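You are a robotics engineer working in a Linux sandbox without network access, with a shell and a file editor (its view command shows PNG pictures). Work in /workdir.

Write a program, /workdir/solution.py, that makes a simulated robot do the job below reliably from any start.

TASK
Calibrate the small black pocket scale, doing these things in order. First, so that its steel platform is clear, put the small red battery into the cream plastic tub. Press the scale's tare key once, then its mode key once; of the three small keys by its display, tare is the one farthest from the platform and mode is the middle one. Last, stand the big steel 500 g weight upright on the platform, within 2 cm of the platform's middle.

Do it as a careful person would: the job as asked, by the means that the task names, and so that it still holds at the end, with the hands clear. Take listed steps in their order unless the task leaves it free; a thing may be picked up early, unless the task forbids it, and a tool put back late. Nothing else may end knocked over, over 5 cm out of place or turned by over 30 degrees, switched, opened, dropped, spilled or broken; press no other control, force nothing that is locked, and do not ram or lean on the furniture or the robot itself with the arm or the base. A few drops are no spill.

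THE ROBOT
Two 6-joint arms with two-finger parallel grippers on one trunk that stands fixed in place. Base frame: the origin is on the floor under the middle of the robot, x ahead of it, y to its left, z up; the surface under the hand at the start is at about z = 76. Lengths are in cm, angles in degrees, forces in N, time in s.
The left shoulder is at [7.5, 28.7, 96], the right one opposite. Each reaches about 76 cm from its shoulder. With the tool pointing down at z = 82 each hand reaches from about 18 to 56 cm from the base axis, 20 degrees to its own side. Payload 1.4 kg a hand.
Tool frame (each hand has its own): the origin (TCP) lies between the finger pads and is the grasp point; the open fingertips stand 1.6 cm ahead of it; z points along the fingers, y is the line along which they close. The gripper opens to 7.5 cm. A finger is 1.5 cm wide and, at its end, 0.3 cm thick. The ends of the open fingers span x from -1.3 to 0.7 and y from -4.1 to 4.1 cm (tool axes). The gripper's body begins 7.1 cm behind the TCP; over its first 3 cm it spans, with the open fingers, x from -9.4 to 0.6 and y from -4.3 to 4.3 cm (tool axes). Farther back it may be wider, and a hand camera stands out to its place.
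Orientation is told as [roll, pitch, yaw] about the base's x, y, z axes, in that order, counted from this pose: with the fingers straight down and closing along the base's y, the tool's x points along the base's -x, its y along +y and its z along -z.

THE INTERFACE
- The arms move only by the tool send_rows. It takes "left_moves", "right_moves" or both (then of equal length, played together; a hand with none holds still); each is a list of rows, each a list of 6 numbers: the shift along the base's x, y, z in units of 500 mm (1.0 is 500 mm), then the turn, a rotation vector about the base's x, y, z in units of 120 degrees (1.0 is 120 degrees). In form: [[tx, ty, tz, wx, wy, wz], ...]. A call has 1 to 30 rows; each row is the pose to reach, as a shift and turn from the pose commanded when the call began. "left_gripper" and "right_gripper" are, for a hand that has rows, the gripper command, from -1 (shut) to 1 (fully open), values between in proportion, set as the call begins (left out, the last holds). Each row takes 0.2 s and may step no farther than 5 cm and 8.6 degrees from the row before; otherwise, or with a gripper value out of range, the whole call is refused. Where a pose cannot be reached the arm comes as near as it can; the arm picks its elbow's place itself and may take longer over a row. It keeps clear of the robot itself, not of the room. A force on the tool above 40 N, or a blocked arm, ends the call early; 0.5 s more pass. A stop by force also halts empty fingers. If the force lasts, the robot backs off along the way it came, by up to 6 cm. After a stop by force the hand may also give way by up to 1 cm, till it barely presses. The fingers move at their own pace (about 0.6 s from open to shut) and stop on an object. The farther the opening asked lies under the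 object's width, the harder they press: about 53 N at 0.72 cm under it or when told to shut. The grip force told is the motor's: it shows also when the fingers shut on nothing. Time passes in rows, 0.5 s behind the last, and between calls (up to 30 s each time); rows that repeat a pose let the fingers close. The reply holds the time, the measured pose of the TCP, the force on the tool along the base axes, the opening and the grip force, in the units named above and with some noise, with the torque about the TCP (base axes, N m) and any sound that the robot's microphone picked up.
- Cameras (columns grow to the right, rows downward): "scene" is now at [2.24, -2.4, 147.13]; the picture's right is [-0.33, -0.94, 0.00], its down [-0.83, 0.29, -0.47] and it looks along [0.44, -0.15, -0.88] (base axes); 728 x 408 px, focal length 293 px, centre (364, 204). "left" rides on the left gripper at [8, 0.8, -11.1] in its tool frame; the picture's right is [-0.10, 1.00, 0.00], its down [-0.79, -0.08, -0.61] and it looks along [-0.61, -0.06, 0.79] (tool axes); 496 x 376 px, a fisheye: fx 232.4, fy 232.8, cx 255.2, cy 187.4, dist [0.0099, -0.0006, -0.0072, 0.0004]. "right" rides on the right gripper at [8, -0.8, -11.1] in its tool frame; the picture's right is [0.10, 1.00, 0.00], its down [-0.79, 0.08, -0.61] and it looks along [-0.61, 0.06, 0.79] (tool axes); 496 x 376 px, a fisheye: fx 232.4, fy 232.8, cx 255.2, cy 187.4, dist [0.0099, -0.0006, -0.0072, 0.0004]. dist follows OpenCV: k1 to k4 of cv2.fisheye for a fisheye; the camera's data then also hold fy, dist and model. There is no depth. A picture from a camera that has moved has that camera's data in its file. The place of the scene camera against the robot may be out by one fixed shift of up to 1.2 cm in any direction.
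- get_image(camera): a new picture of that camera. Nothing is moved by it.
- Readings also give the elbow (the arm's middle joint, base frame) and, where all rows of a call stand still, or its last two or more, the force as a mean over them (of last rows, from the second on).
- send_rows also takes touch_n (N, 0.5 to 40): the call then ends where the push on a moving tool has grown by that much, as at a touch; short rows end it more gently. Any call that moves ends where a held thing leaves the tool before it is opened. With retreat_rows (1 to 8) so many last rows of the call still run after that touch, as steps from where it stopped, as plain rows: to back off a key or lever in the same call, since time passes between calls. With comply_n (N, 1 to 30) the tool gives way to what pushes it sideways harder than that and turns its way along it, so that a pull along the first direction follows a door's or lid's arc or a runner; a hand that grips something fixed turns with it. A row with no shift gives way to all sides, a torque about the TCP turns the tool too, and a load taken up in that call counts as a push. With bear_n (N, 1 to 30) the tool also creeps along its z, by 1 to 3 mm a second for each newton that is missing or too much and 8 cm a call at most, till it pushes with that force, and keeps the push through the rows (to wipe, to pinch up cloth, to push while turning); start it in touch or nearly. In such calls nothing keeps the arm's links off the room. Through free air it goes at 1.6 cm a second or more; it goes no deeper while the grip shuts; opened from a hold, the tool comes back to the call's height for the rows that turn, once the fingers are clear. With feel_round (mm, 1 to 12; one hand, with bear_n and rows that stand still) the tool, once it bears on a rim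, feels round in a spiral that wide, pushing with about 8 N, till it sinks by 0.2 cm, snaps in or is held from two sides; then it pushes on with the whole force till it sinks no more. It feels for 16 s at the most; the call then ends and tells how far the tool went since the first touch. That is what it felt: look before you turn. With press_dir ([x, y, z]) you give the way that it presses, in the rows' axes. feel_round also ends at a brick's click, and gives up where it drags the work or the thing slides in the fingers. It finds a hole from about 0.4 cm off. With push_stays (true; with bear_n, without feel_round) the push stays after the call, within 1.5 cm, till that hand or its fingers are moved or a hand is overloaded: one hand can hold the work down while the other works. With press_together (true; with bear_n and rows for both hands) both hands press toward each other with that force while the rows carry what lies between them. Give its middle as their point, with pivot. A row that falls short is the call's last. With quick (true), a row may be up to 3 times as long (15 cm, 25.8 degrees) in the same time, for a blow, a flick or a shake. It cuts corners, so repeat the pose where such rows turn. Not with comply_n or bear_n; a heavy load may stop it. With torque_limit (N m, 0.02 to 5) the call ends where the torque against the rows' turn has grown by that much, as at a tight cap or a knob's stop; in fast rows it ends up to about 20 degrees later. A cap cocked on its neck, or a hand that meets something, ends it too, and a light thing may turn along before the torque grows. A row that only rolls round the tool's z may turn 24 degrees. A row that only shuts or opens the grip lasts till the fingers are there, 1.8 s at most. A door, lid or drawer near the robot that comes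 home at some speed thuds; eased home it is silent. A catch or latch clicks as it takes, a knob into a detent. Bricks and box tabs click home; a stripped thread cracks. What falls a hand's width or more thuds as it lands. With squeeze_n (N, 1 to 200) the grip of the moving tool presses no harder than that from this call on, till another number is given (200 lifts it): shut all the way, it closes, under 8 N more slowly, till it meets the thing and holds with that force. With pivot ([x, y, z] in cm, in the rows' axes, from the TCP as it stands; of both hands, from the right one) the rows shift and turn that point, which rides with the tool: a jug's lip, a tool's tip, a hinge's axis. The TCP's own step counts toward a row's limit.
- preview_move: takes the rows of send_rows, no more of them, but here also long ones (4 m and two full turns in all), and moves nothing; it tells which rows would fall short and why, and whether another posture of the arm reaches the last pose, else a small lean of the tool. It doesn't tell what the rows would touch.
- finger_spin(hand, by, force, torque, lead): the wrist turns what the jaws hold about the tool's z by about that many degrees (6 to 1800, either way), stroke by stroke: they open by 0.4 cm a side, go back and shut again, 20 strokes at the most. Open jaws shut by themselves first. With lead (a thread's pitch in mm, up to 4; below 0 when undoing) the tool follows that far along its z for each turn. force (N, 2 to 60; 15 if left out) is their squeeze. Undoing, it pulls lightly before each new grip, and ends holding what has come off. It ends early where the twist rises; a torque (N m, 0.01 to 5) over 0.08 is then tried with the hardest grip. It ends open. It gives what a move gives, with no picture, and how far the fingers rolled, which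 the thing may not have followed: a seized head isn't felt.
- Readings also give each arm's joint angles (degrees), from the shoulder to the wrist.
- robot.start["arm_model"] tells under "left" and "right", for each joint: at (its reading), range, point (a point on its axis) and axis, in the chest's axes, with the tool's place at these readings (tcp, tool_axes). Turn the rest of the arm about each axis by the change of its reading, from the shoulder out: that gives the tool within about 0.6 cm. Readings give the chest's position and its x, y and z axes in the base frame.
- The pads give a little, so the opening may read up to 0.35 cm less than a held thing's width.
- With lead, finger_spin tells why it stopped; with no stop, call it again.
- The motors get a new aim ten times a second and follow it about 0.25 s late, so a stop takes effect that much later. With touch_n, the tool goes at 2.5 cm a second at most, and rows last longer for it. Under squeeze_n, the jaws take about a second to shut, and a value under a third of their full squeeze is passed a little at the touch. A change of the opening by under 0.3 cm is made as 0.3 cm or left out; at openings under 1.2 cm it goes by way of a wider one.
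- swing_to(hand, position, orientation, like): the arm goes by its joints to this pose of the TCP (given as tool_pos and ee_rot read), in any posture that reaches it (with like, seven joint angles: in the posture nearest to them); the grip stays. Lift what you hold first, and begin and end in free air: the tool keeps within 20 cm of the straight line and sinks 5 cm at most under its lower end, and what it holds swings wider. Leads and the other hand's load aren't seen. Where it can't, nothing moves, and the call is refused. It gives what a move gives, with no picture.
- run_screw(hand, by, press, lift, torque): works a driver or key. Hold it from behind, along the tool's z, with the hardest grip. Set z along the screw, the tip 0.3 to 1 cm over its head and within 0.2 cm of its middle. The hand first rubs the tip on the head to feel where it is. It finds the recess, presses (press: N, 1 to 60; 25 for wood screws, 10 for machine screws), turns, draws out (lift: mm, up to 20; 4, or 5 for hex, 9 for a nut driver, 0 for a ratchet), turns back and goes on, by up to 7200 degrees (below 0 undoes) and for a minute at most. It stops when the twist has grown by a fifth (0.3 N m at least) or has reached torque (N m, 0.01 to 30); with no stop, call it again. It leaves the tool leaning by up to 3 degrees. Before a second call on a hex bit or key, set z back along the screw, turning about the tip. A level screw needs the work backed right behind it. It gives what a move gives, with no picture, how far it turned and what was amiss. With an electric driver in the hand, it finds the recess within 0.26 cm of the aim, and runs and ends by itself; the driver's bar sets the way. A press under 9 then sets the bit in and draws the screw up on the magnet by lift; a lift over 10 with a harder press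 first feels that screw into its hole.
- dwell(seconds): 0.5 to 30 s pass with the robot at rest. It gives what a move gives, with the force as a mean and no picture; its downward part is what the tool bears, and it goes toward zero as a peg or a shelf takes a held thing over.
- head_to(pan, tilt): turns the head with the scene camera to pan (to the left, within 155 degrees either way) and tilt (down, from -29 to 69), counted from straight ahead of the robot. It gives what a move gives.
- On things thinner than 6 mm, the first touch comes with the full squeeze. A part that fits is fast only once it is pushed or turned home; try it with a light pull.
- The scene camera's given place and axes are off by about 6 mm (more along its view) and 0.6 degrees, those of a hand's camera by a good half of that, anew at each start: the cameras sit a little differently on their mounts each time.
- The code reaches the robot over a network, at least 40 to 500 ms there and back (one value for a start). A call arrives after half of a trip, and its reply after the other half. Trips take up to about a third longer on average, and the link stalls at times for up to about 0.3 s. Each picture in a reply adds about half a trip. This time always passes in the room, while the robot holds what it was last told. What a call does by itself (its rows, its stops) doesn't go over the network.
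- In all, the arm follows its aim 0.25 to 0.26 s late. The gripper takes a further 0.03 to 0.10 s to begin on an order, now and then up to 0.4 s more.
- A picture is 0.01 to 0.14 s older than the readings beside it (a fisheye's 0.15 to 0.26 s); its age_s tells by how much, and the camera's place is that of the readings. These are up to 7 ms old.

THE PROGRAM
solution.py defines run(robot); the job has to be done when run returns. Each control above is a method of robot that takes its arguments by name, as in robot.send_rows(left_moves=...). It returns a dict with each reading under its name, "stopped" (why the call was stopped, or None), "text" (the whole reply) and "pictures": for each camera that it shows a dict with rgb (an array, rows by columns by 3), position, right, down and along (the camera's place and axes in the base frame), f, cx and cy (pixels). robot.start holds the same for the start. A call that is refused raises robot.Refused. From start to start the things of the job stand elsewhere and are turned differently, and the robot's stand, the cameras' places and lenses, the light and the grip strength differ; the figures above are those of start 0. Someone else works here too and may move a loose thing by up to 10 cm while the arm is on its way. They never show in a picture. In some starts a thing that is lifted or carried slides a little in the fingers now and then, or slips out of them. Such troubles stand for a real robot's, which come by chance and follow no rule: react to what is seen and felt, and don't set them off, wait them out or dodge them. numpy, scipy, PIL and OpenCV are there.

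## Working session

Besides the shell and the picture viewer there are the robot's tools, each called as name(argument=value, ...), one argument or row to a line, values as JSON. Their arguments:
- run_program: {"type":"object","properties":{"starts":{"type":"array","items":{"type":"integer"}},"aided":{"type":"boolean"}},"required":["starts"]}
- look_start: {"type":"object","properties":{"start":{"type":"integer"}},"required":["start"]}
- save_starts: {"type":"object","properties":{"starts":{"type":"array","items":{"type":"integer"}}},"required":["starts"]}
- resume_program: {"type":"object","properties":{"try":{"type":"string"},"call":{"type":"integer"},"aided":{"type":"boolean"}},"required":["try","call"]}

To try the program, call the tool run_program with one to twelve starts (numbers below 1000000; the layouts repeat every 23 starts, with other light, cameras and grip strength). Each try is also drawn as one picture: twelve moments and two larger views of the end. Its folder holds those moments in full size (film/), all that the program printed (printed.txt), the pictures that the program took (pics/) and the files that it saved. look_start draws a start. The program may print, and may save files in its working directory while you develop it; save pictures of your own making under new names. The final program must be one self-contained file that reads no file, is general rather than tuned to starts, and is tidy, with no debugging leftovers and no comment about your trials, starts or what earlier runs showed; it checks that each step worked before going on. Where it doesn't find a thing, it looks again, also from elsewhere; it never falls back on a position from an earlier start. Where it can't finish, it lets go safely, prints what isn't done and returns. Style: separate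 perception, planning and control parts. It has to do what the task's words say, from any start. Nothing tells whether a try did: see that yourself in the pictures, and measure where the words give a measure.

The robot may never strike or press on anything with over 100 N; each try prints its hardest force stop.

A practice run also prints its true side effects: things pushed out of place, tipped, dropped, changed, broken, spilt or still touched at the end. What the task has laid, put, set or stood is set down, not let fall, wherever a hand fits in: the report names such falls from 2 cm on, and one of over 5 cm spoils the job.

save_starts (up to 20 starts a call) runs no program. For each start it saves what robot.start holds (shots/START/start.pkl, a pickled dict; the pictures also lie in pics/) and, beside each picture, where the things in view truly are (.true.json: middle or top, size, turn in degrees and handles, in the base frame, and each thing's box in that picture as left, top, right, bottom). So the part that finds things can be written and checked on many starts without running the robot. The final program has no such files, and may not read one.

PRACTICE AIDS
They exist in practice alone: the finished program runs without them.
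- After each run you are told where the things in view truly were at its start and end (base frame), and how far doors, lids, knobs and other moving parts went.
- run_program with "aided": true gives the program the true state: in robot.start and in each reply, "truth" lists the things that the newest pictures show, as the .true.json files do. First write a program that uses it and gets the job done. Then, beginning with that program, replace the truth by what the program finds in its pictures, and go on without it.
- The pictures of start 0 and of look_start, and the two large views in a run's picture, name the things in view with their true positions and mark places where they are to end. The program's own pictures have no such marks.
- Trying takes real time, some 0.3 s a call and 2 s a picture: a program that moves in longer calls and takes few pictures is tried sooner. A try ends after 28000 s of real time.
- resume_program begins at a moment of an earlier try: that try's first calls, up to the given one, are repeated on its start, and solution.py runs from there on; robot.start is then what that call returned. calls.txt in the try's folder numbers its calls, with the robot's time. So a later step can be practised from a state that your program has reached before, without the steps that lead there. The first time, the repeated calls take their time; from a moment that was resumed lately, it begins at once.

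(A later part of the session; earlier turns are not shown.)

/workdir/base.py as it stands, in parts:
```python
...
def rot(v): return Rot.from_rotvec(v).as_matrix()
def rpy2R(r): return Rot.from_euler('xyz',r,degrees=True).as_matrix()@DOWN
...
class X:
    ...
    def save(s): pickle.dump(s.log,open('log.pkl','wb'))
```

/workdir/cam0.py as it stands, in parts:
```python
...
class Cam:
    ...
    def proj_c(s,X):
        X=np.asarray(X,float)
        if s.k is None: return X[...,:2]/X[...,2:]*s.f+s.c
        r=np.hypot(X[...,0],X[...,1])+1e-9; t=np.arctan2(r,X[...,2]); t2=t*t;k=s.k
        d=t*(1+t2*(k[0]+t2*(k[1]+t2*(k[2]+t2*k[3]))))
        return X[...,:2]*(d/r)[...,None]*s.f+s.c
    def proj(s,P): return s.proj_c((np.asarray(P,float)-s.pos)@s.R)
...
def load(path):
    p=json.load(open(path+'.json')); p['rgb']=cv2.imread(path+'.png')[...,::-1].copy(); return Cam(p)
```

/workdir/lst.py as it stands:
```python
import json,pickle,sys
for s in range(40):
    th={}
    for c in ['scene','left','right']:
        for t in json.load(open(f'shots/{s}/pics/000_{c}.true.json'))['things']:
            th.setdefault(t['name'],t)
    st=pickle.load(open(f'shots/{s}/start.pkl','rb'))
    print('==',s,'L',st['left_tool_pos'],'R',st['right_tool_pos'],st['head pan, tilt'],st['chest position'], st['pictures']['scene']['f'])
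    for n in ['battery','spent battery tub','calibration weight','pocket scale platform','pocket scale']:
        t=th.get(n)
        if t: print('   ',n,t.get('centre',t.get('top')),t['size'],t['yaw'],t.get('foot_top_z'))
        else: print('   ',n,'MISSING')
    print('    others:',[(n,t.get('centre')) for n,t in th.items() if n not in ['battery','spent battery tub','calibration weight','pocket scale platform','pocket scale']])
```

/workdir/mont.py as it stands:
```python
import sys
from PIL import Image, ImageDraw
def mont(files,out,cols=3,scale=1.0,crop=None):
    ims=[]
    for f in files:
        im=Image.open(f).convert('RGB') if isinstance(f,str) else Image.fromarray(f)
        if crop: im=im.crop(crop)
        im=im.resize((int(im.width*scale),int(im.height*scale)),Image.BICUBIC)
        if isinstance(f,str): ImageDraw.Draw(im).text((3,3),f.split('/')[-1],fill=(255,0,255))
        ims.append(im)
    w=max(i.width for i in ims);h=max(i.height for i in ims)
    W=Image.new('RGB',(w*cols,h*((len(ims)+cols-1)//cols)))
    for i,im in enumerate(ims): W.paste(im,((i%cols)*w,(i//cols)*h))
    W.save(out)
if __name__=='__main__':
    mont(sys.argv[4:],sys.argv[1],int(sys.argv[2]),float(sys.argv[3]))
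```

View /workdir/v/a.png

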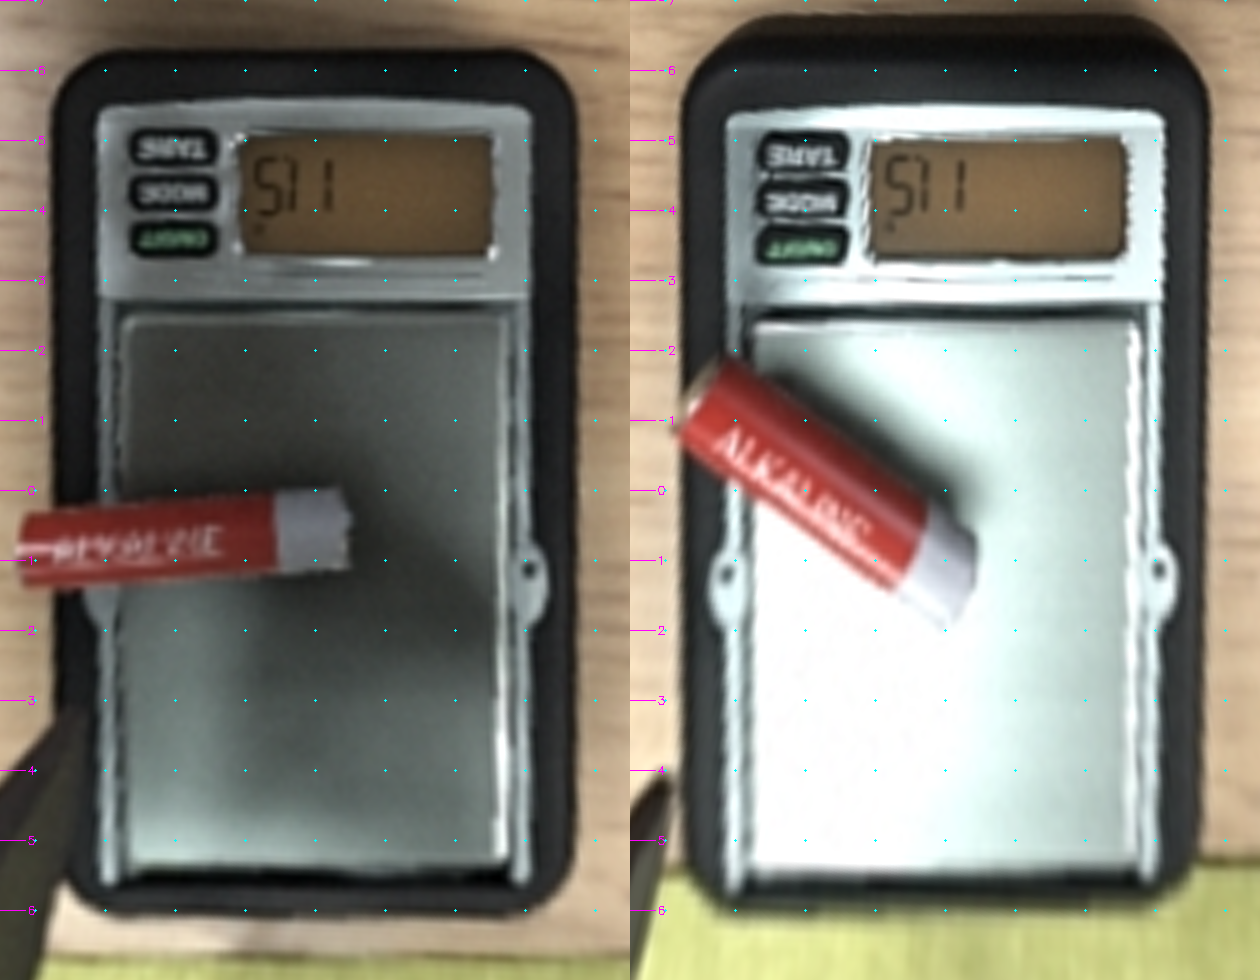

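```bash
cd /workdir
cat > sfit.py <<'E'
from cam0 import *
from scipy.ndimage import map_coordinates, gaussian_filter
PAR=dict(zp=2.0,zd=2.0,zr=1.9,zk=2.05,pf=-5.6,pc=.15,pw=3.1,rw=3.1,pb=-2.72,d0=-5.1,d1=-3.32,dv0=-1.08,dv1=2.55,kw=.64,kf=-5.18,kb=-3.32,plb=5.3,zpl=2.1,kv=-2.0)
def model(p):
    E=[]
    def seg(a,b,n,z,kind,step=.25):
        a,b=np.array(a),np.array(b);m=max(2,int(np.linalg.norm(b-a)/step+1.5)) if isinstance(step,float) else step
        for t in np.linspace(0,1,m): E.append([*(a+(b-a)*t),z,*n,kind])
    for v in np.linspace(-2.8,2.8,23): E.append([p['pf']+p['pc']*(v/3)**2,v,p['zp'],1,-2*p['pc']*v/9,0])
    for s in (-1,1):
        seg((-5.2,s*p['pw']),(-2.9,s*p['pw']),(0,-s),p['zp'],1,10)
        seg((-2.3,s*p['rw']),(.5,s*p['rw']),(0,-s),p['zr'],2,10)
        seg((2.2,s*p['rw']),(5.3,s*p['rw']),(0,-s),p['zr'],2,10)
        seg((-4.95,p['kv']+s*p['kw']),(-3.55,p['kv']+s*p['kw']),(0,s),p['zk'],5,3)
    seg((p['plb'],-2.4),(p['plb'],2.4),(-1,0),p['zpl'],3,18)
    seg((p['d0'],-.8),(p['d0'],2.3),(-1,0),p['zd'],4,14)
    seg((p['d1'],-.8),(p['d1'],2.3),(1,0),p['zd'],4,14)
    seg((-4.9,p['dv0']),(-3.5,p['dv0']),(0,-1),p['zd'],4,7)
    seg((-4.9,p['dv1']),(-3.5,p['dv1']),(0,1),p['zd'],4,7)
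    seg((p['kf'],-2.35),(p['kf'],-1.65),(-1,0),p['zk'],5,4)
    seg((p['kb'],-2.35),(p['kb'],-1.65),(1,0),p['zk'],5,4)
    seg((p['pb'],-2.4),(p['pb'],2.4),(-1,0),p['zp'],6,16)
    E=np.array(E); return E[:,:3],np.c_[E[:,3:5],0*E[:,0]],E[:,5].astype(int)
E
echo
```

```text
(no output)
```

```bash
cd /workdir; cat >> sfit.py <<'E'
def topview(c,centre,half,z,ppc):
    xs=np.arange(-half[0],half[0],1/ppc)+centre[0]; ys=np.arange(-half[1],half[1],1/ppc)+centre[1]
    X,Y=np.meshgrid(xs,ys,indexing='ij')
    m=c.proj(np.stack([X,Y,X*0+z],-1)).astype(np.float32)
    im=cv2.remap(c.rgb,m[...,0],m[...,1],cv2.INTER_LINEAR,borderMode=cv2.BORDER_CONSTANT)
    return im,xs,ys,m
def templ(yaw,shift,ppc,scale=1.):
    n=int(8.5*ppc); ss=3
    g=(np.arange((2*n+1)*ss)-((2*n+1)*ss-1)/2)/(ppc*ss)/scale
    X,Y=np.meshgrid(g,g,indexing='ij')
    def uv(X,Y): return X*np.cos(yaw)+Y*np.sin(yaw),-X*np.sin(yaw)+Y*np.cos(yaw)
    def sd(u,v): 
        a,b=abs(u)-5.1,abs(v)-2.6
        return np.hypot(np.maximum(a,0),np.maximum(b,0))-1.2
    u,v=uv(X,Y)
    d=np.minimum(sd(u,v),np.minimum(sd(*uv(X-shift[0],Y-shift[1])),sd(*uv(X-shift[0]/2,Y-shift[1]/2))))
    L=(d>0)*1.;W=(d>0)*1.
    def box(u0,u1,v0,v1): return (u>u0)&(u<u1)&(v>v0)&(v<v1)
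    L[box(-5.5,5.4,-3.1,3.1)]=.8; L[box(-2.5,5.3,-2.75,2.75)]=.7
    m=box(-5.1,-3.3,-1.1,2.55);L[m]=.55;W[m]=1.2
    L[box(-5.2,-3.3,-2.65,-1.35)]=.35
    M=(d<1.)*1.
    f=lambda a: cv2.resize(a.astype(np.float32),(2*n+1,2*n+1),interpolation=cv2.INTER_AREA)
    M=f(M);out=[]
    for a in (L,W):
        a=f(a);a=(a-(a*M).sum()/M.sum())*M; out.append(a/np.abs(a).sum()*2)
    return out
def coarse(c,centre,half,yaws,ppc=3,scales=(1.,)):
    im,xs,ys,m=topview(c,centre,half,78,ppc*2)
    im=cv2.resize(im,None,fx=.5,fy=.5,interpolation=cv2.INTER_AREA).astype(np.float32); xs=xs[::2]+.25/ppc;ys=ys[::2]+.25/ppc
    g=im.mean(2); ref=np.percentile(g,75)
    L=np.clip(np.log(np.maximum(g,1)/ref)/np.log(6)+1,0,1).astype(np.float32)
    w=(im[...,0]-im[...,2])/(im[...,0]+im[...,2]+40)
    W=np.clip(w/max(np.percentile(w,75),.05),0,1.3).astype(np.float32)
    d=np.array(centre[:2])-c.pos[:2]; shift=-d/(c.pos[2]-76)*1.7
    res=[]
    for s in scales:
      for y in yaws:
        tl,tw=templ(y,shift,ppc,s)
        r=cv2.filter2D(L,-1,tl,borderType=cv2.BORDER_REPLICATE)+.5*cv2.filter2D(W,-1,tw,borderType=cv2.BORDER_REPLICATE)
        i,j=np.unravel_index(r.argmax(),r.shape); res.append((r[i,j],xs[i],ys[j],y,s))
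    return sorted(res,reverse=True)
def finger_mask(c,width,hand):
    s=1 if hand=='left' else -1
    R=np.array([[-.10*s,1,0],[-.79,-.08*s,-.61],[-.61,-.06*s,.79]]).T; u,_,v=np.linalg.svd(R);R=u@v
    p=np.array([8,.8*s,-11.1]); m=np.zeros(c.rgb.shape[:2],np.uint8)
    for side in (-1,1):
        pts=np.array([[.7,0,1.7],[.7,.35,1.7],[-.7,0,1.7],[-.7,.35,1.7],[.7,0,-7.1],[.7,2.4,-7.1],[.7,2.4,-4.8],[-6,0,-7.1],[-6,2.4,-7.1]])
        pts[:,1]=side*(pts[:,1]+width/2)
        cv2.fillConvexPoly(m,cv2.convexHull(np.round(c.proj_c((pts-p)@R)).astype(np.int32)),1)
    m[270:]=1
    return cv2.dilate(m,np.ones((9,9),np.uint8))>0
def measure(c,gray,bad,Rc,tc,P,N,w):
    X=P@Rc.T+tc; uv=c.proj_c(X)
    T=np.cross(N,[0,0,1.]); t=c.proj_c(X+.01*T@Rc.T)-uv; n=np.c_[-t[:,1],t[:,0]]; n/=np.linalg.norm(n,axis=1)[:,None]
    sc=((c.proj_c(X+.01*N@Rc.T)-uv)*n).sum(1)/.01; n*=np.sign(sc)[:,None]
    s=np.arange(-w-1,w+1.01,.25)
    S=uv[:,None]+n[:,None]*s[None,:,None]
    prof=map_coordinates(gray,[S[...,1],S[...,0]],order=1,mode='nearest')
    g=prof[:,6:]-prof[:,:-6]; s=s[3:-3]
    sc_=g*np.exp(-.5*(s/(w*1.2))**2)
    peak=np.zeros_like(g,bool); peak[:,1:-1]=(g[:,1:-1]>=g[:,2:])&(g[:,1:-1]>g[:,:-2])
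    k=np.clip(np.where(peak,sc_,-1).argmax(1),1,len(s)-2); i=np.arange(len(P))
    a,b,d=g[i,k-1],g[i,k],g[i,k+1]
    off=s[k]+.25*np.clip((a-d)/(2*(a-2*b+d)-1e-9),-1,1)
    q=uv+n*off[:,None]
    h,wd=gray.shape
    vis=(uv[:,0]>2)&(uv[:,0]<wd-3)&(uv[:,1]>2)&(uv[:,1]<h-3)
    vis&=~bad[np.clip(uv[:,1].astype(int),0,h-1),np.clip(uv[:,0].astype(int),0,wd-1)]
    return q,n,vis&peak[i,k]&(b>8),vis,b
def fit(c,Rc,tc,bad,p=PAR):
    P,N,K=model(p); gray=gaussian_filter(c.rgb[...,1:].astype(float).mean(2),.5)
    ppc=c.f[0]/np.linalg.norm(tc); bloom=0
    for w,kinds in [(.7,(0,1,2,3)),(.4,(0,1,2,3)),(.25,(0,1,2,3,4)),(.15,range(7)),(.12,range(7))]:
        w=max(1.5,round(w*ppc*4)/4)
        q,n,ok,vis,b=measure(c,gray,bad,Rc,tc,P,N,w); use=ok&np.isin(K,list(kinds))
        if use.sum()<20: return None
        def f(x): return np.r_[((c.proj_c(P[use]@(rot(x[:3])@Rc).T+tc+x[3:6])-q[use])*n[use]).sum(1)-x[6],x[:3]*3,x[6]*2]
        r=least_squares(f,np.r_[np.zeros(6),bloom],loss='cauchy',f_scale=max(.35,w/5))
        Rc=rot(r.x[:3])@Rc; tc=tc+r.x[3:6]; bloom=r.x[6]
    res=r.fun[:-4]
    return dict(R=Rc,t=tc,bloom=bloom,q=q,n=n,use=use,score=(abs(res)<.7).sum()/vis.sum(),rms=np.median(abs(res)),vis=vis.sum())
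def Rz(a): return rot([0,0,a])
def detect(c,centre,hand,width,yaws=np.radians(np.arange(-15,16,5)),p=PAR):
    bad=finger_mask(c,width,hand); r=c.rgb.astype(float)
    bad|=cv2.dilate(((r[...,0]>1.7*r[...,1])&(r[...,0]>60)).astype(np.uint8),np.ones((5,5),np.uint8))>0
    best=None
    for s,x,y,yaw,sc in coarse(c,centre,(14,14),yaws,4,(.85,.92,1,1.08))[:3]:
        o=c.pos+(np.array([x,y,78])-c.pos)/sc-[0,0,2]
        f=fit(c,c.R.T@Rz(yaw),c.R.T@(o-c.pos),bad,p)
        if f and (best is None or f['score']>best['score']): best=f;best['c']=s
    return best
def draw(c,f,p=PAR,k=4):
    P,N,K=model(p); uv=c.proj_c(P@f['R'].T+f['t']); o=uv.mean(0).astype(int)-[75,75]
    M=np.array([[k,0,-o[0]*k],[0,k,-o[1]*k]],float); im=cv2.warpAffine(c.rgb,M,(150*k,150*k),flags=cv2.INTER_CUBIC)
    for a,u in zip(uv,f['use']): cv2.circle(im,tuple(np.round((a-o)*k).astype(int)),1,(0,255,0) if u else (255,0,0),-1)
    return im
def views(run):
    log=pickle.load(open(f'runs/{run}/log.pkl','rb')); last=None
    for tag,r in log:
        if 'time' in r: last=r
        for h,p in r.get('pictures',{}).items():
            yield tag,h,Cam(p),last,r
E
cat > t1.py <<'E'
from sfit import *
from mont import mont
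import time
np.set_printoptions(precision=2,suppress=True,linewidth=200)
ims=[];out=[]
for run in ['003_start0','004_start0']:
    for tag,h,c,last,r in views(run):
        if h=='scene' or tag=='finger': continue
        t=time.time(); f=detect(c,(38.5,-5),h,last[h+'_width'])
        if not f: print('none');continue
        Rt=f['R'].T; pt=np.array([38.5,-5,76])-Rt@f['t']
        print(run,tag,h,f"c{f['c']:.2f} s{f['score']:.2f} rms{f['rms']:.2f} b{f['bloom']:.2f} n{f['vis']}",np.degrees(Rot.from_matrix(Rt@c.R.T).as_rotvec()),pt-c.pos,f'd{np.linalg.norm(f["t"]):.0f} {time.time()-t:.1f}s')
        ims.append(draw(c,f,k=2))
mont(ims,'v/a.png',6)
E
python3 t1.py
```

```text
003_start0 img right c0.75 s1.00 rms0.10 b0.08 n158 [ 2.08 -3.3  -5.64] [-0.83  1.55 -0.81] d41 0.3s
003_start0 img right c0.85 s0.99 rms0.16 b-0.19 n171 [ 2.36 -2.4  -5.88] [-0.66  1.41 -1.07] d29 0.2s
003_start0 img right c0.86 s0.99 rms0.17 b-0.21 n171 [ 2.93 -2.97 -5.81] [-0.95  1.19 -1.1 ] d23 0.2s
003_start0 img right c0.63 s0.98 rms0.14 b-0.18 n111 [ 2.83 -3.35 -5.95] [-1.05  1.19 -1.14] d22 0.2s
003_start0 img right c0.58 s0.96 rms0.19 b-0.29 n93 [ 1.66 -4.06 -6.44] [-1.24  1.56 -1.18] d21 0.3s
003_start0 img right c0.65 s0.94 rms0.17 b-0.15 n108 [ 3.91 -3.27 -5.61] [-1.02  1.67 -0.79] d21 0.3s
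003_start0 img right c0.71 s1.00 rms0.11 b-0.22 n92 [ 3.02 -2.87 -5.99] [-2.05  0.62 -1.29] d21 0.2s
003_start0 img right c0.81 s0.99 rms0.14 b0.06 n147 [ 3.31 -2.31 -5.42] [-1.04  1.23 -0.91] d29 0.3s
003_start0 img left c0.85 s0.80 rms0.24 b0.34 n152 [-3.84 -3.27  0.95] [-0.45  0.2  -1.28] d36 0.3s
003_start0 img left c0.88 s0.65 rms0.17 b0.64 n167 [17.   -1.68 -0.54] [ 2.32 11.05 27.67] d63 0.4s
003_start0 img right c0.86 s0.98 rms0.13 b0.06 n158 [ 3.39 -2.09 -5.67] [-0.95  1.24 -0.82] d27 0.3s
003_start0 img left c0.86 s0.84 rms0.25 b0.17 n150 [-3.43 -3.55  1.2 ] [-0.66  0.2  -1.03] d36 0.3s
003_start0 img right c0.78 s0.98 rms0.17 b0.01 n154 [ 3.14 -2.31 -5.73] [-1.02  1.32 -0.92] d26 0.3s
003_start0 img left c0.86 s0.62 rms0.26 b0.79 n173 [ 63.41 -23.85   8.84] [-29.89 -34.89  63.52] d88 0.4s
003_start0 img right c0.82 s0.99 rms0.17 b-0.02 n136 [ 3.56 -2.13 -5.74] [-0.99  1.19 -0.84] d26 0.3s
004_start0 scale right c0.84 s0.98 rms0.10 b-0.11 n165 [ 2.74 -1.93 -5.71] [-0.23  0.5  -1.51] d32 0.2s
004_start0 scale right c0.85 s0.98 rms0.14 b-0.13 n167 [ 2.02 -2.38 -5.66] [-0.44  0.86 -1.5 ] d31 0.2s
004_start0 scale right c0.84 s0.99 rms0.16 b0.01 n170 [ 1.54 -1.27 -5.62] [-0.09  0.99 -1.2 ] d30 0.3s
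004_start0 scale right c0.90 s0.90 rms0.14 b-0.04 n162 [ 1.08 -2.91 -5.83] [-1.14  0.98 -1.35] d17 0.2s
004_start0 scale right c0.80 s0.84 rms0.18 b-0.08 n167 [ 2.25 -2.44 -5.76] [-1.52  0.64 -1.53] d17 0.3s
004_start0 scale right c0.68 s0.92 rms0.19 b-0.25 n165 [ 4.52 -2.89 -5.15] [-0.79  1.23 -0.8 ] d16 0.3s
004_start0 weight right c0.69 s0.96 rms0.10 b0.10 n135 [ 2.72 -3.31 -5.42] [-0.77  1.02 -1.15] d32 0.3s
004_start0 weight right c0.57 s0.98 rms0.15 b0.05 n127 [ 2.01 -2.87 -4.97] [-0.63  0.99 -0.65] d30 0.3s
004_start0 weight right c0.70 s0.97 rms0.14 b0.09 n149 [ 3.65 -3.81 -5.2 ] [-0.99  1.31 -0.51] d29 0.3s
004_start0 weight right c0.59 s0.99 rms0.19 b0.02 n135 [ 4.18 -3.59 -5.21] [-0.89  1.28 -0.5 ] d28 0.3s
004_start0 weight right c0.74 s0.97 rms0.12 b0.09 n159 [ 3.92 -3.91 -5.27] [-1.08  1.46 -0.55] d32 0.2s
004_start0 tub left c0.83 s0.95 rms0.12 b-0.01 n164 [-1.88 -2.88 -0.16] [-0.09  0.61 -1.35] d40 0.3s
004_start0 tub left c0.85 s0.94 rms0.16 b-0.01 n163 [-1.6  -2.88 -0.26] [-0.19  0.38 -0.94] d35 0.3s
004_start0 tub left c0.67 s0.66 rms0.18 b0.09 n156 [-2.78 -1.11 -1.11] [0.5  1.67 0.08] d34 0.3s
004_start0 tub left c0.83 s0.96 rms0.14 b-0.04 n163 [-1.8  -2.7   0.02] [-0.01  0.39 -0.45] d39 0.3s
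```

View /workdir/v/a.png

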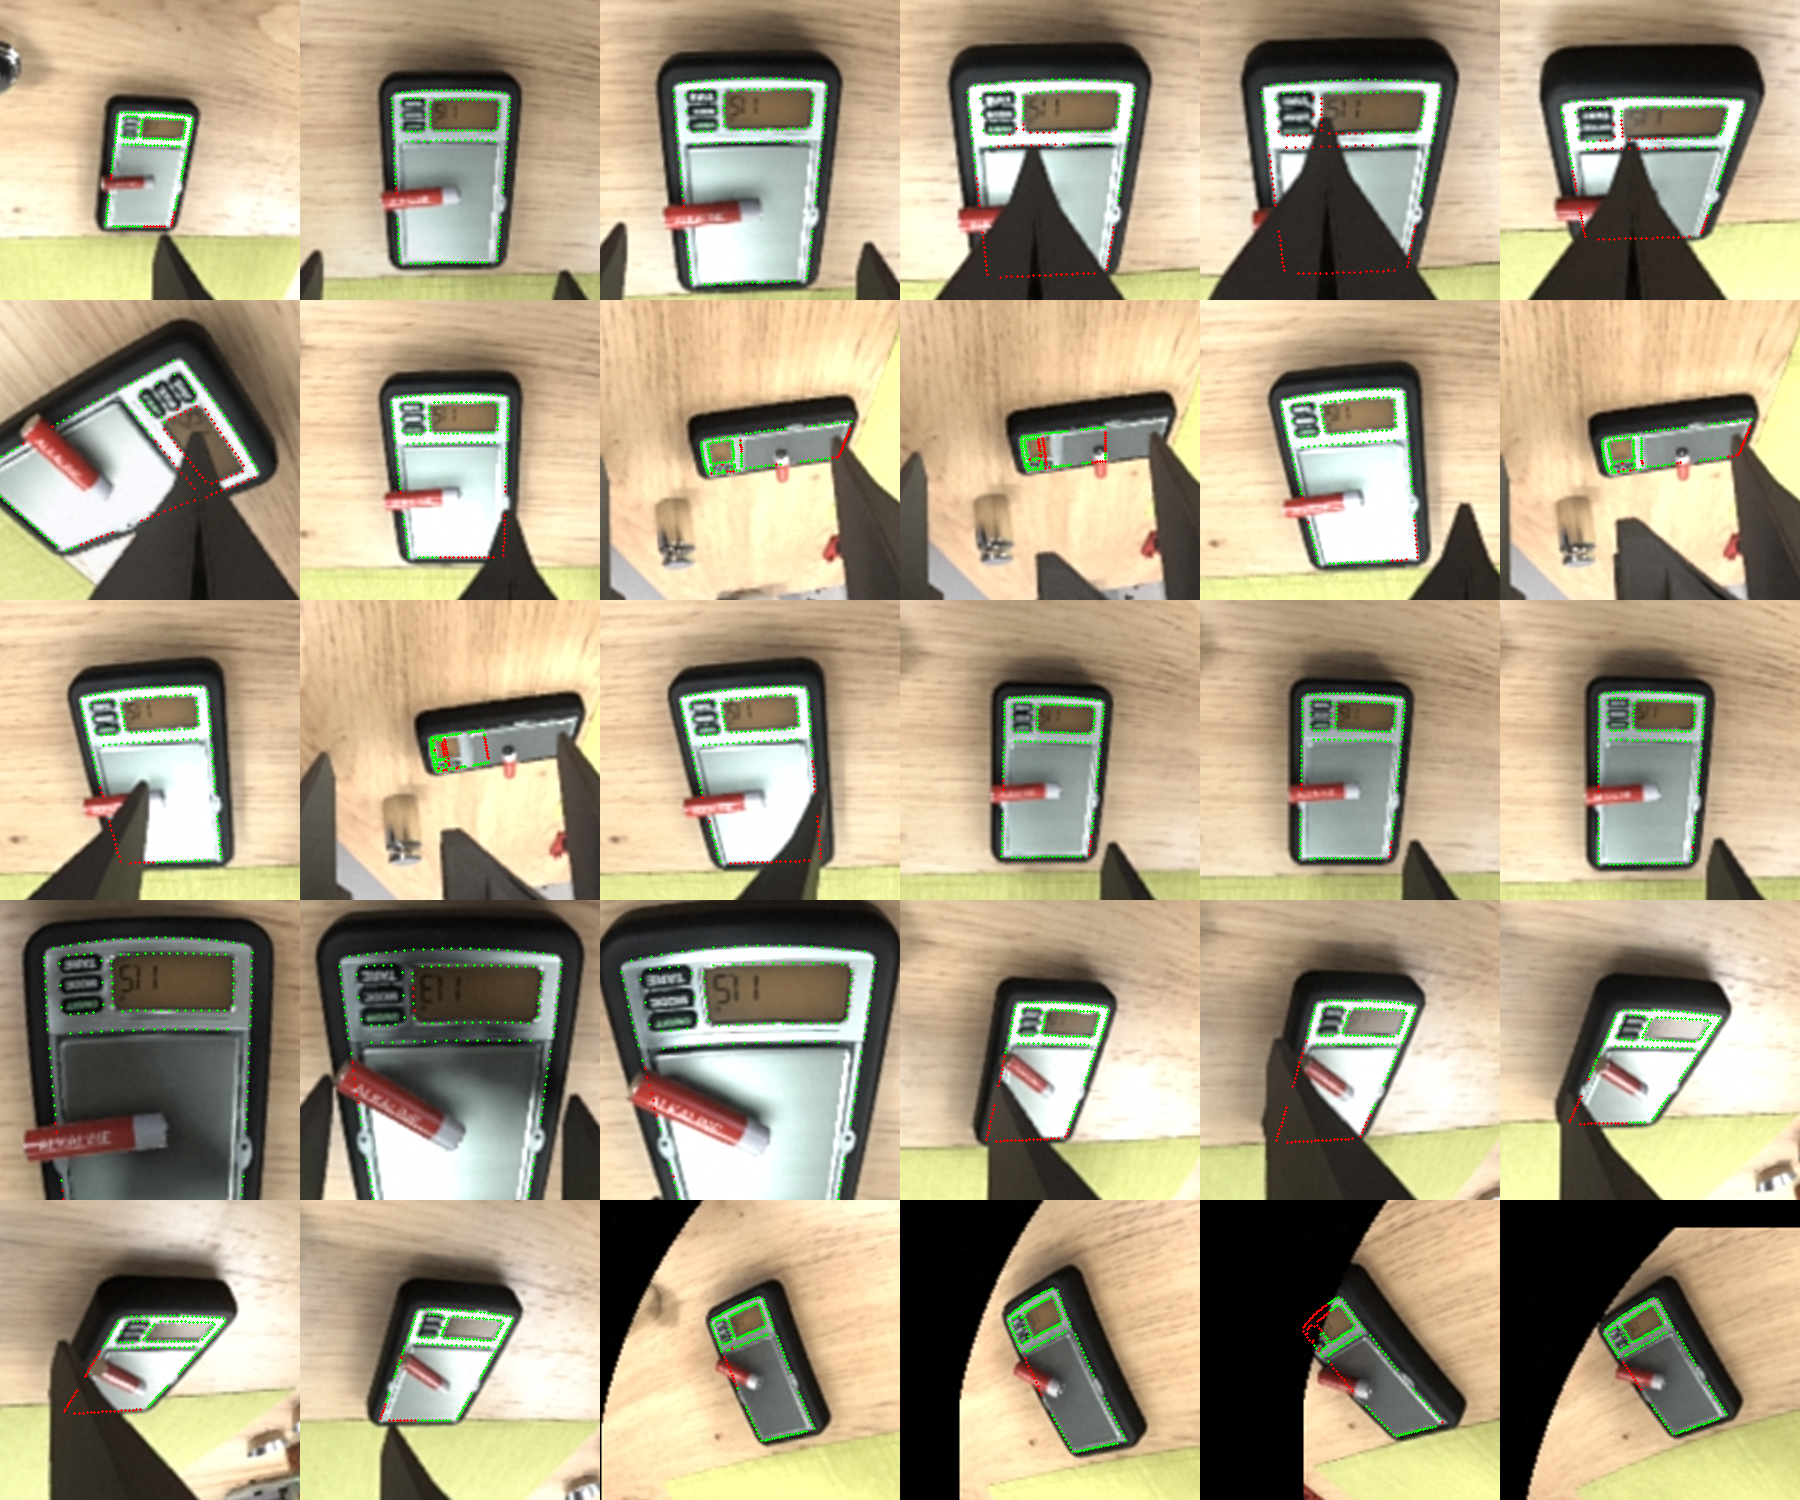

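```bash
cd /workdir; python3 -c "
from PIL import Image
P='runs/004_start0/pics/';Q='runs/003_start0/pics/'
L=[(P+'026_right.png',(190,75,290,205)),(P+'021_right.png',(190,55,290,185)),(P+'023_right.png',(190,45,290,175)),(Q+'014_right.png',(10,60,110,190))]
W=Image.new('RGB',(1600,520))
for i,(f,b) in enumerate(L): W.paste(Image.open(f).crop(b).resize((400,520),Image.BICUBIC),(400*i,0))
W.save('v/a.png')"
```

```text
(no output)
```

View /workdir/v/a.png

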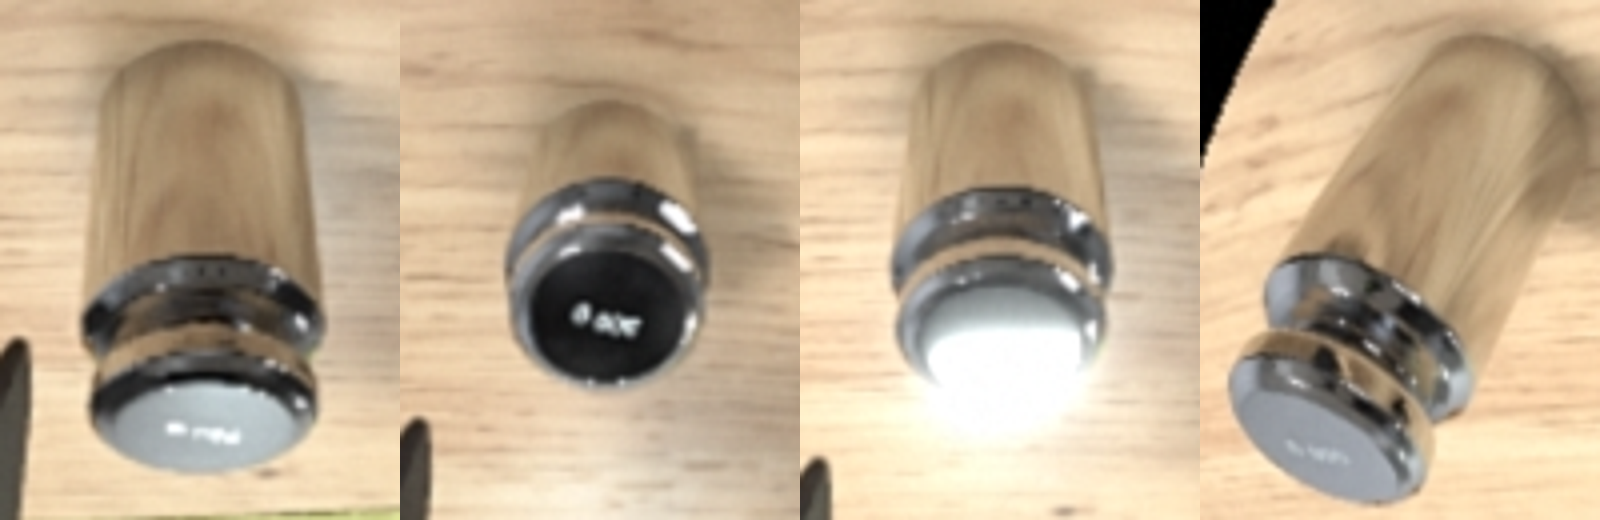

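```bash
cd /workdir; cat > t2.py <<'E'
from sfit import *
np.set_printoptions(precision=2,suppress=True,linewidth=200)
def grid(im,a0,b0,k):
    for i in range(-20,20):
        cv2.line(im,(int((i-a0)*k),0),(int((i-a0)*k),im.shape[0]),(0,255,255) if i else (255,0,0),1)
        cv2.line(im,(0,int((i-b0)*k)),(im.shape[1],int((i-b0)*k)),(0,255,255) if i else (255,0,0),1)
    return im
V=list(views('003_start0'));outs=[]
k=60
for idx in (4,2):
    tag,h,c,last,r=V[idx]
    p=np.array(last['right_tool_pos']);R=rpy2R(last['right_ee_rot']); print((c.pos-p)@R, R.T@c.R,last['right_width'])
    Y,Z=np.meshgrid(np.arange(-7 if idx==2 else -4,4 if idx==4 else 1,1/k),np.arange(-8,3,1/k))
    m=c.proj(np.stack([Y*0+.6,Y,Z],-1)@R.T+p).astype(np.float32)
    im=cv2.remap(c.rgb,m[...,0],m[...,1],cv2.INTER_CUBIC); im=(255*(im/255)**.6).astype(np.uint8)
    outs.append(grid(im,Y[0,0],-8,k))
V=[v for v in views('004_start0') if v[0]=='finger']
tag,h,c,last,r=V[2]
p=np.array(last['right_tool_pos']);R=rpy2R(last['right_ee_rot'])
X,Z=np.meshgrid(np.arange(-8,3,1/k),np.arange(-8,3,1/k))
m=c.proj(np.stack([X,X*0+.8,Z],-1)@R.T+p).astype(np.float32)
im=cv2.remap(c.rgb,m[...,0],m[...,1],cv2.INTER_CUBIC); im=(255*(im/255)**.6).astype(np.uint8)
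outs.append(grid(im,-8,-8,k))
cv2.imwrite('v/a.png',np.hstack(outs)[...,::-1])
E
python3 t2.py
```

```text
[  8.01  -0.8  -11.14] [[ 0.1  -0.79 -0.61]
 [ 1.    0.08  0.06]
 [ 0.   -0.61  0.79]] 0.0
[  8.    -0.77 -11.14] [[ 0.1  -0.79 -0.61]
 [ 1.    0.08  0.06]
 [ 0.   -0.61  0.79]] 7.49
```

View /workdir/v/a.png

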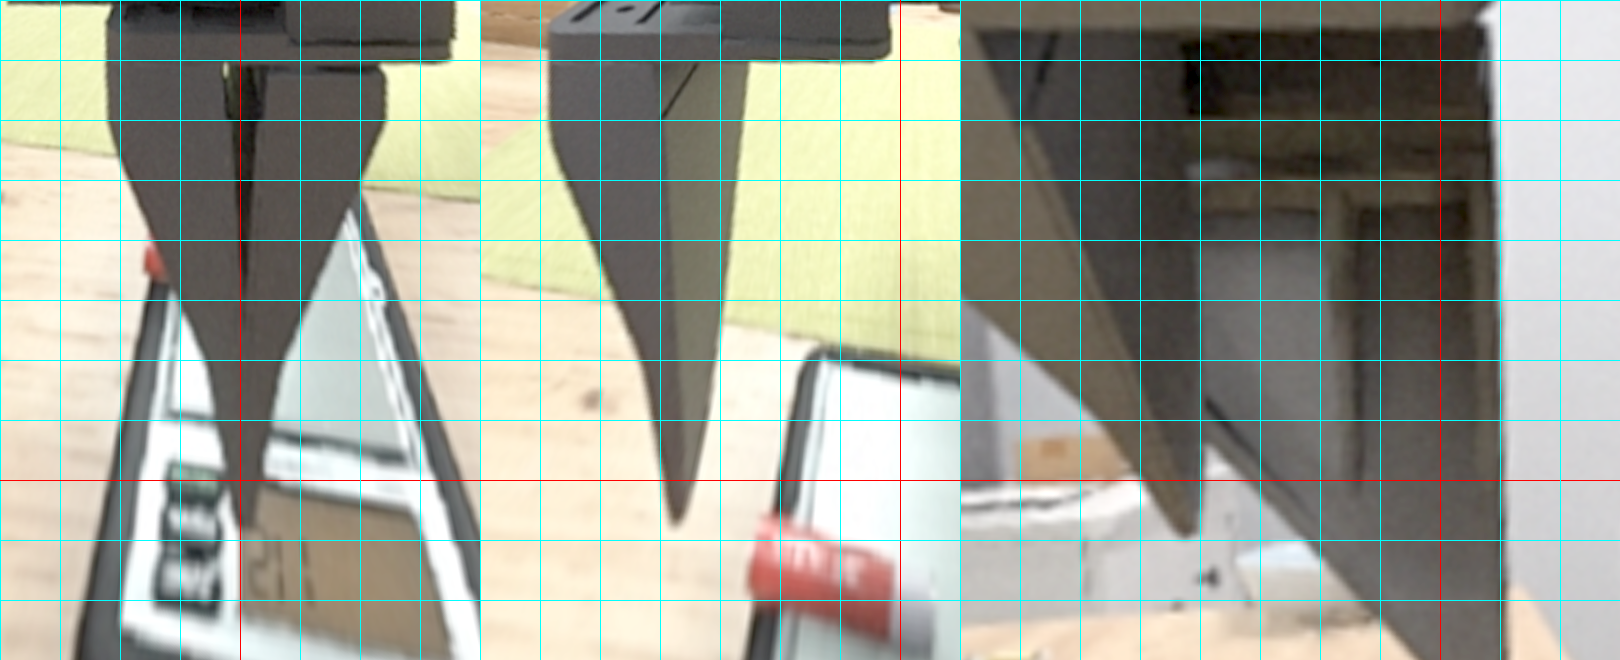

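```bash
cd /workdir; python3 - <<'E'
from sfit import *
from mont import mont
ims=[]
for h in ['left','right']:
  for s in range(1,9):
    c=load(f'shots/{s}/pics/000_{h}'); 
    if s<4: print(h,c.f,c.c,c.k)
    ims.append(c.rgb[140:330,90:410])
mont(ims,'v/a.png',4,1.4)
E
```

```text
left [232.4 232.8] [255.2 187.4] [0.0099, -0.0006, -0.0072, 0.0004]
left [232.4 232.8] [255.2 187.4] [0.0099, -0.0006, -0.0072, 0.0004]
left [232.4 232.8] [255.2 187.4] [0.0099, -0.0006, -0.0072, 0.0004]
right [232.4 232.8] [255.2 187.4] [0.0099, -0.0006, -0.0072, 0.0004]
right [232.4 232.8] [255.2 187.4] [0.0099, -0.0006, -0.0072, 0.0004]
right [232.4 232.8] [255.2 187.4] [0.0099, -0.0006, -0.0072, 0.0004]
```

View /workdir/v/a.png

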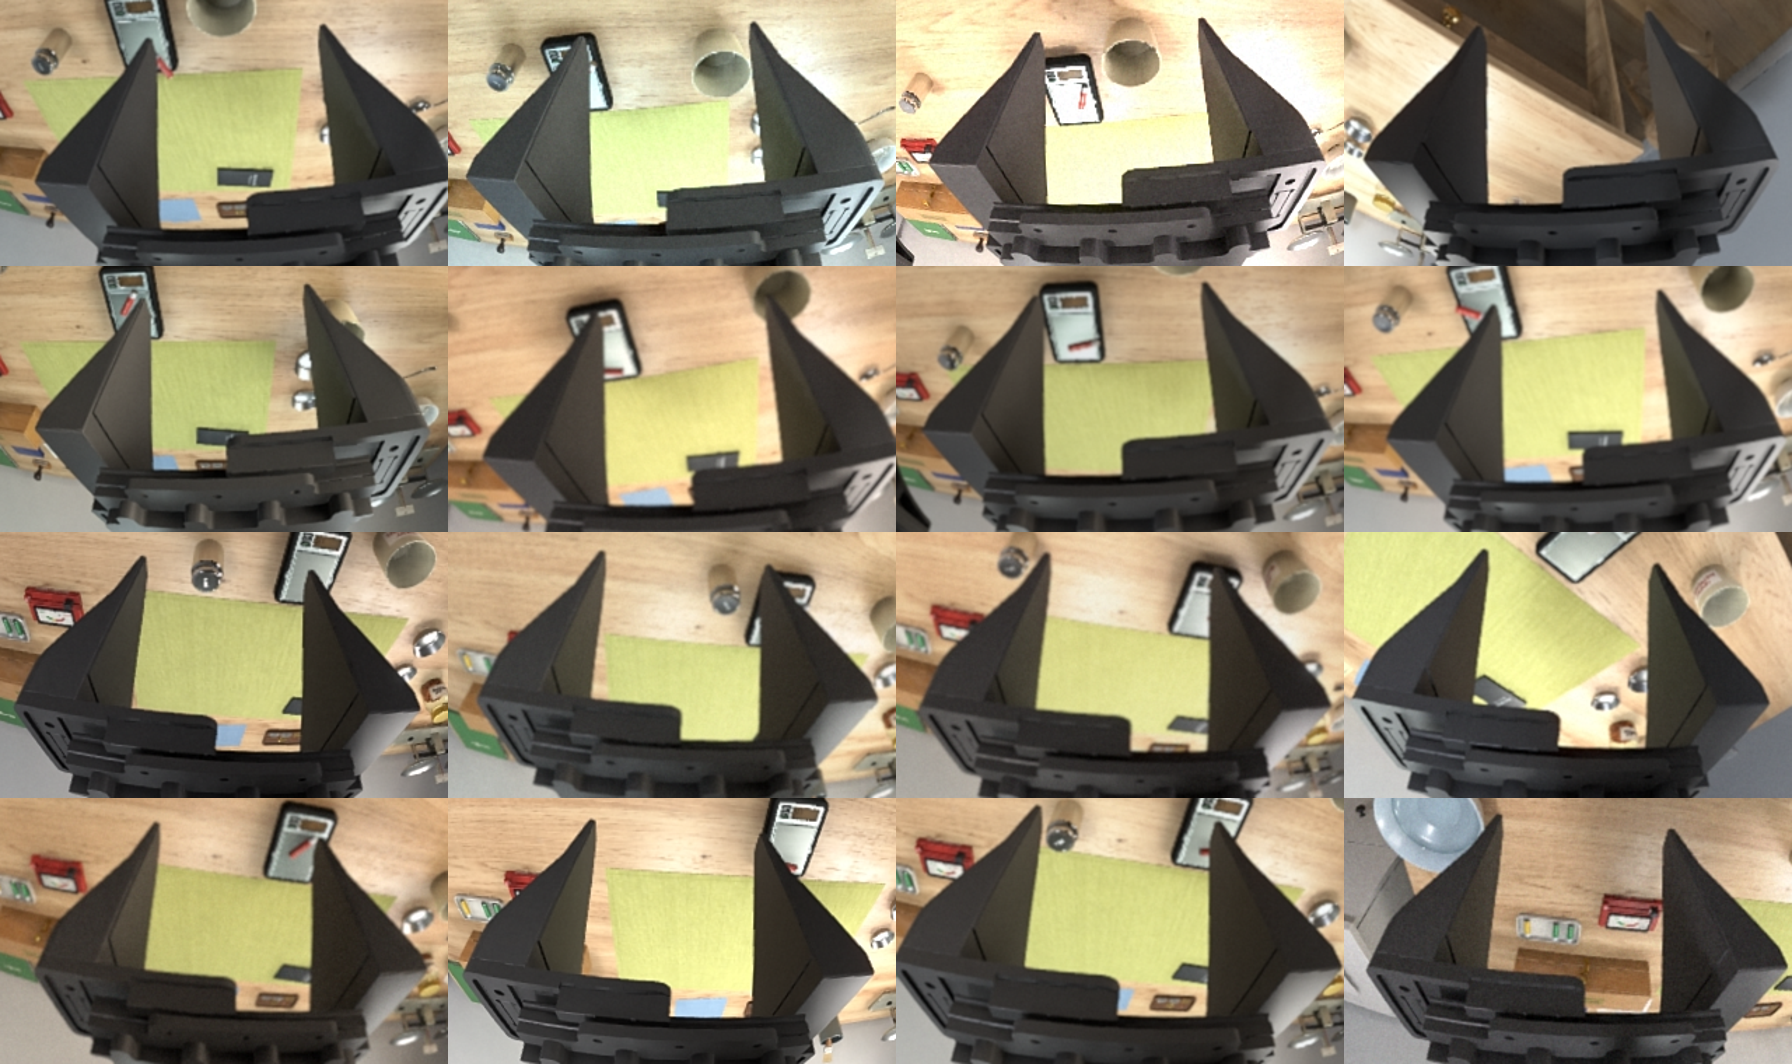

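```bash
cd /workdir; cat > t3.py <<'E'
from sfit import *
np.set_printoptions(precision=2,suppress=True,linewidth=200)
# nominal mounts from readings
M={}
D=[]
for h in ['left','right']:
    Rs=[];ps=[]
    for s in range(40):
        st=pickle.load(open(f'shots/{s}/start.pkl','rb')); c=Cam(st['pictures'][h])
        p=np.array(st[h+'_tool_pos']);R=rpy2R(st[h+'_ee_rot'])
        Rs.append(R.T@c.R);ps.append((c.pos-p)@R); D.append((h,c,st[h+'_width']))
    M[h]=(Rot.from_matrix(Rs).mean().as_matrix(),np.mean(ps,0)); print(h,M[h][0].round(4).tolist(),M[h][1],np.std(ps,0))
# outline: (x, y beyond the half opening, z)
def outline():
    zs=np.array([-5,-4.25,-3.5,-2.75,-2,-1.25,-.5,.25,.75])
    out=np.c_[np.full(len(zs),.55),np.interp(zs,[-5.7,-2,.8],[2.15,.65,.2]),zs]
    zi=np.array([-5,-4,-3,-2,-1,0,.7,1.2])
    inn=np.c_[np.interp(zi,[-5,1.6],[-5.3,-.4]),np.interp(zi,[-7,1],[.3,0]),zi]
    return out,inn
out,inn=outline(); apex=np.array([.3,.1,1.5])
def pts(out,inn,apex,w):
    P=[];T=[];
    for side in (-1,1):
        chain=np.vstack([out,apex,inn[::-1]]); t=np.gradient(chain,axis=0); t[len(out)]=[0,-1,0]
        t[len(out)-1]=out[-1]-out[-2]; t[len(out)+1]=inn[-2]-inn[-1]
        P.append((chain+[0,w/2,0])*[1,side,1]); T.append(t*[1,side,1]*side)
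    return np.vstack(P),np.vstack(T)
def meas(c,gray,uv,n,w):
    s=np.arange(-w-1,w+1.01,.25); S=uv[:,None]+n[:,None]*s[None,:,None]
    prof=map_coordinates(gray,[S[...,1],S[...,0]],order=1,mode='nearest')
    g=prof[:,6:]-prof[:,:-6]; s=s[3:-3]
    k=np.clip((g*np.exp(-.5*(s/(w*1.2))**2)).argmax(1),1,len(s)-2); i=np.arange(len(uv))
    a,b,d=g[i,k-1],g[i,k],g[i,k+1]
    return uv+n*(s[k]+.25*np.clip((a-d)/(2*(a-2*b+d)-1e-9),-1,1))[:,None],b>15
for it in range(5):
    res=[];ts=[];js=[]
    for h,c,w in D:
        R,p=M[h]; gray=gaussian_filter(c.rgb.astype(float).mean(2),.5); P,T=pts(out,inn,apex,w); t=np.zeros(4)
        for ww in (12,6,3,2):
            uv=c.proj_c((P-p-t[:3])@R); tt=c.proj_c((P+.01*T-p-t[:3])@R)-uv; n=np.c_[-tt[:,1],tt[:,0]]; n/=np.linalg.norm(n,axis=1)[:,None]
            if n[len(out),1]>0: n=-n
            q,ok=meas(c,gray,uv,n,ww)
            f=lambda x:np.r_[(((c.proj_c((P-p-x[:3])@R)-q)*n).sum(1)-x[3])*ok,x[:3]*.5,x[3]*2]
            r=least_squares(f,t,loss='cauchy',f_scale=max(.4,ww/4)); t=r.x
        e=np.where(ok,r.fun[:-4],np.nan); ts.append(t)
        # residual as if mean shift is taken up by the model
        res.append(e); js.append([((c.proj_c((P+.01*np.array(d)*np.c_[np.ones(len(P)),np.sign(P[:,1]),np.ones(len(P))]-p-t[:3])@R)-c.proj_c((P-p-t[:3])@R))*n).sum(1)/.01 for d in np.eye(3)])
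    res=np.array(res);ts=np.array(ts);J=np.mean(js,0); N=res.shape[1]//2
    e=np.nanmedian(np.vstack([res[:,:N],res[:,N:]]),0); J=(J[:,:N]+J[:,N:])/2
    m=np.median(ts,0); print(it,'mean t L',ts[:40].mean(0),'R',ts[40:].mean(0),'sd',ts.std(0),'res',np.nanmedian(abs(res)),np.nanpercentile(abs(res),90))
    no=len(out); out[:,1]-=e[:no]/J[1,:no]; apex[0]-=e[no]/J[0,no]; inn[::-1,0]-=np.clip(e[no+1:]/J[0,no+1:],-.5,.5)*0; inn[::-1,1]-=e[no+1:]/J[1,no+1:]
    sh=ts.mean(0)[:3]*[1,0,1]; out-=sh; inn-=sh; apex-=sh
print(out,apex,inn); print(ts[::8])
pickle.dump((M,out,inn,apex),open('finger.pkl','wb'))
h,c,w=D[-1]; im=cv2.resize(c.rgb,None,fx=4,fy=4,interpolation=cv2.INTER_CUBIC)
for a in c.proj_c((P-p-t[:3])@R): cv2.circle(im,tuple(np.round(a*4+1.5).astype(int)),2,(0,255,0),-1)
cv2.imwrite('v/a.png',im[560:1150,400:1650,::-1])
E
python3 t3.py
```

```text
left [[-0.0972, -0.787, -0.6093], [0.9953, -0.0769, -0.0594], [-0.0001, -0.6122, 0.7907]] [  8.05   0.79 -11.08] [0.04 0.02 0.03]
right [[0.0976, -0.7869, -0.6093], [0.9952, 0.0771, 0.0599], [-0.0001, -0.6123, 0.7907]] [  8.04  -0.79 -11.13] [0.03 0.02 0.03]
0 mean t L [-0.22  0.06 -0.96  0.02] R [-0.13  0.   -0.87  0.01] sd [0.27 0.23 0.34 0.08] res 0.2718724014091717 1.446860327567612
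1 mean t L [-0.05  0.07 -0.03  0.01] R [ 0.04 -0.    0.06 -0.01] sd [0.27 0.23 0.35 0.08] res 0.1703935054904386 0.6475502579849516
2 mean t L [-0.05  0.07 -0.04  0.  ] R [ 0.05 -0.    0.04 -0.  ] sd [0.27 0.23 0.35 0.08] res 0.17189757404631362 0.5970984362703841
3 mean t L [-0.05  0.07 -0.04  0.  ] R [ 0.05 -0.    0.04 -0.  ] sd [0.27 0.23 0.34 0.08] res 0.1734645821532581 0.6042077638241199
4 mean t L [-0.05  0.07 -0.04  0.01] R [ 0.05 -0.    0.04 -0.  ] sd [0.27 0.23 0.34 0.08] res 0.1724932840396213 0.6075532169465336
[[ 0.73  1.88 -4.1 ]
 [ 0.73  1.57 -3.35]
 [ 0.73  1.25 -2.6 ]
 [ 0.73  0.94 -1.85]
 [ 0.73  0.67 -1.1 ]
 [ 0.73  0.54 -0.35]
 [ 0.73  0.41  0.4 ]
 [ 0.73  0.27  1.15]
 [ 0.73  0.02  1.65]] [0.49 0.1  2.4 ] [[-5.12  0.17 -4.1 ]
 [-4.38  0.16 -3.1 ]
 [-3.64  0.14 -2.1 ]
 [-2.9   0.11 -1.1 ]
 [-2.15  0.08 -0.1 ]
 [-1.41  0.09  0.9 ]
 [-0.89  0.1   1.6 ]
 [-0.52  0.17  2.1 ]]
[[-0.04  0.18 -0.2   0.03]
 [ 0.33 -0.02 -0.2   0.26]
 [-0.2   0.02 -0.48 -0.02]
 [-0.45  0.04  0.43  0.01]
 [ 0.16 -0.17  0.1   0.03]
 [ 0.09 -0.1   0.52  0.04]
 [-0.3  -0.42  0.18 -0.01]
 [ 0.36 -0.04 -0.81 -0.03]
 [ 0.05 -0.11  0.43  0.08]
 [ 0.07  0.1  -0.18  0.  ]]
```

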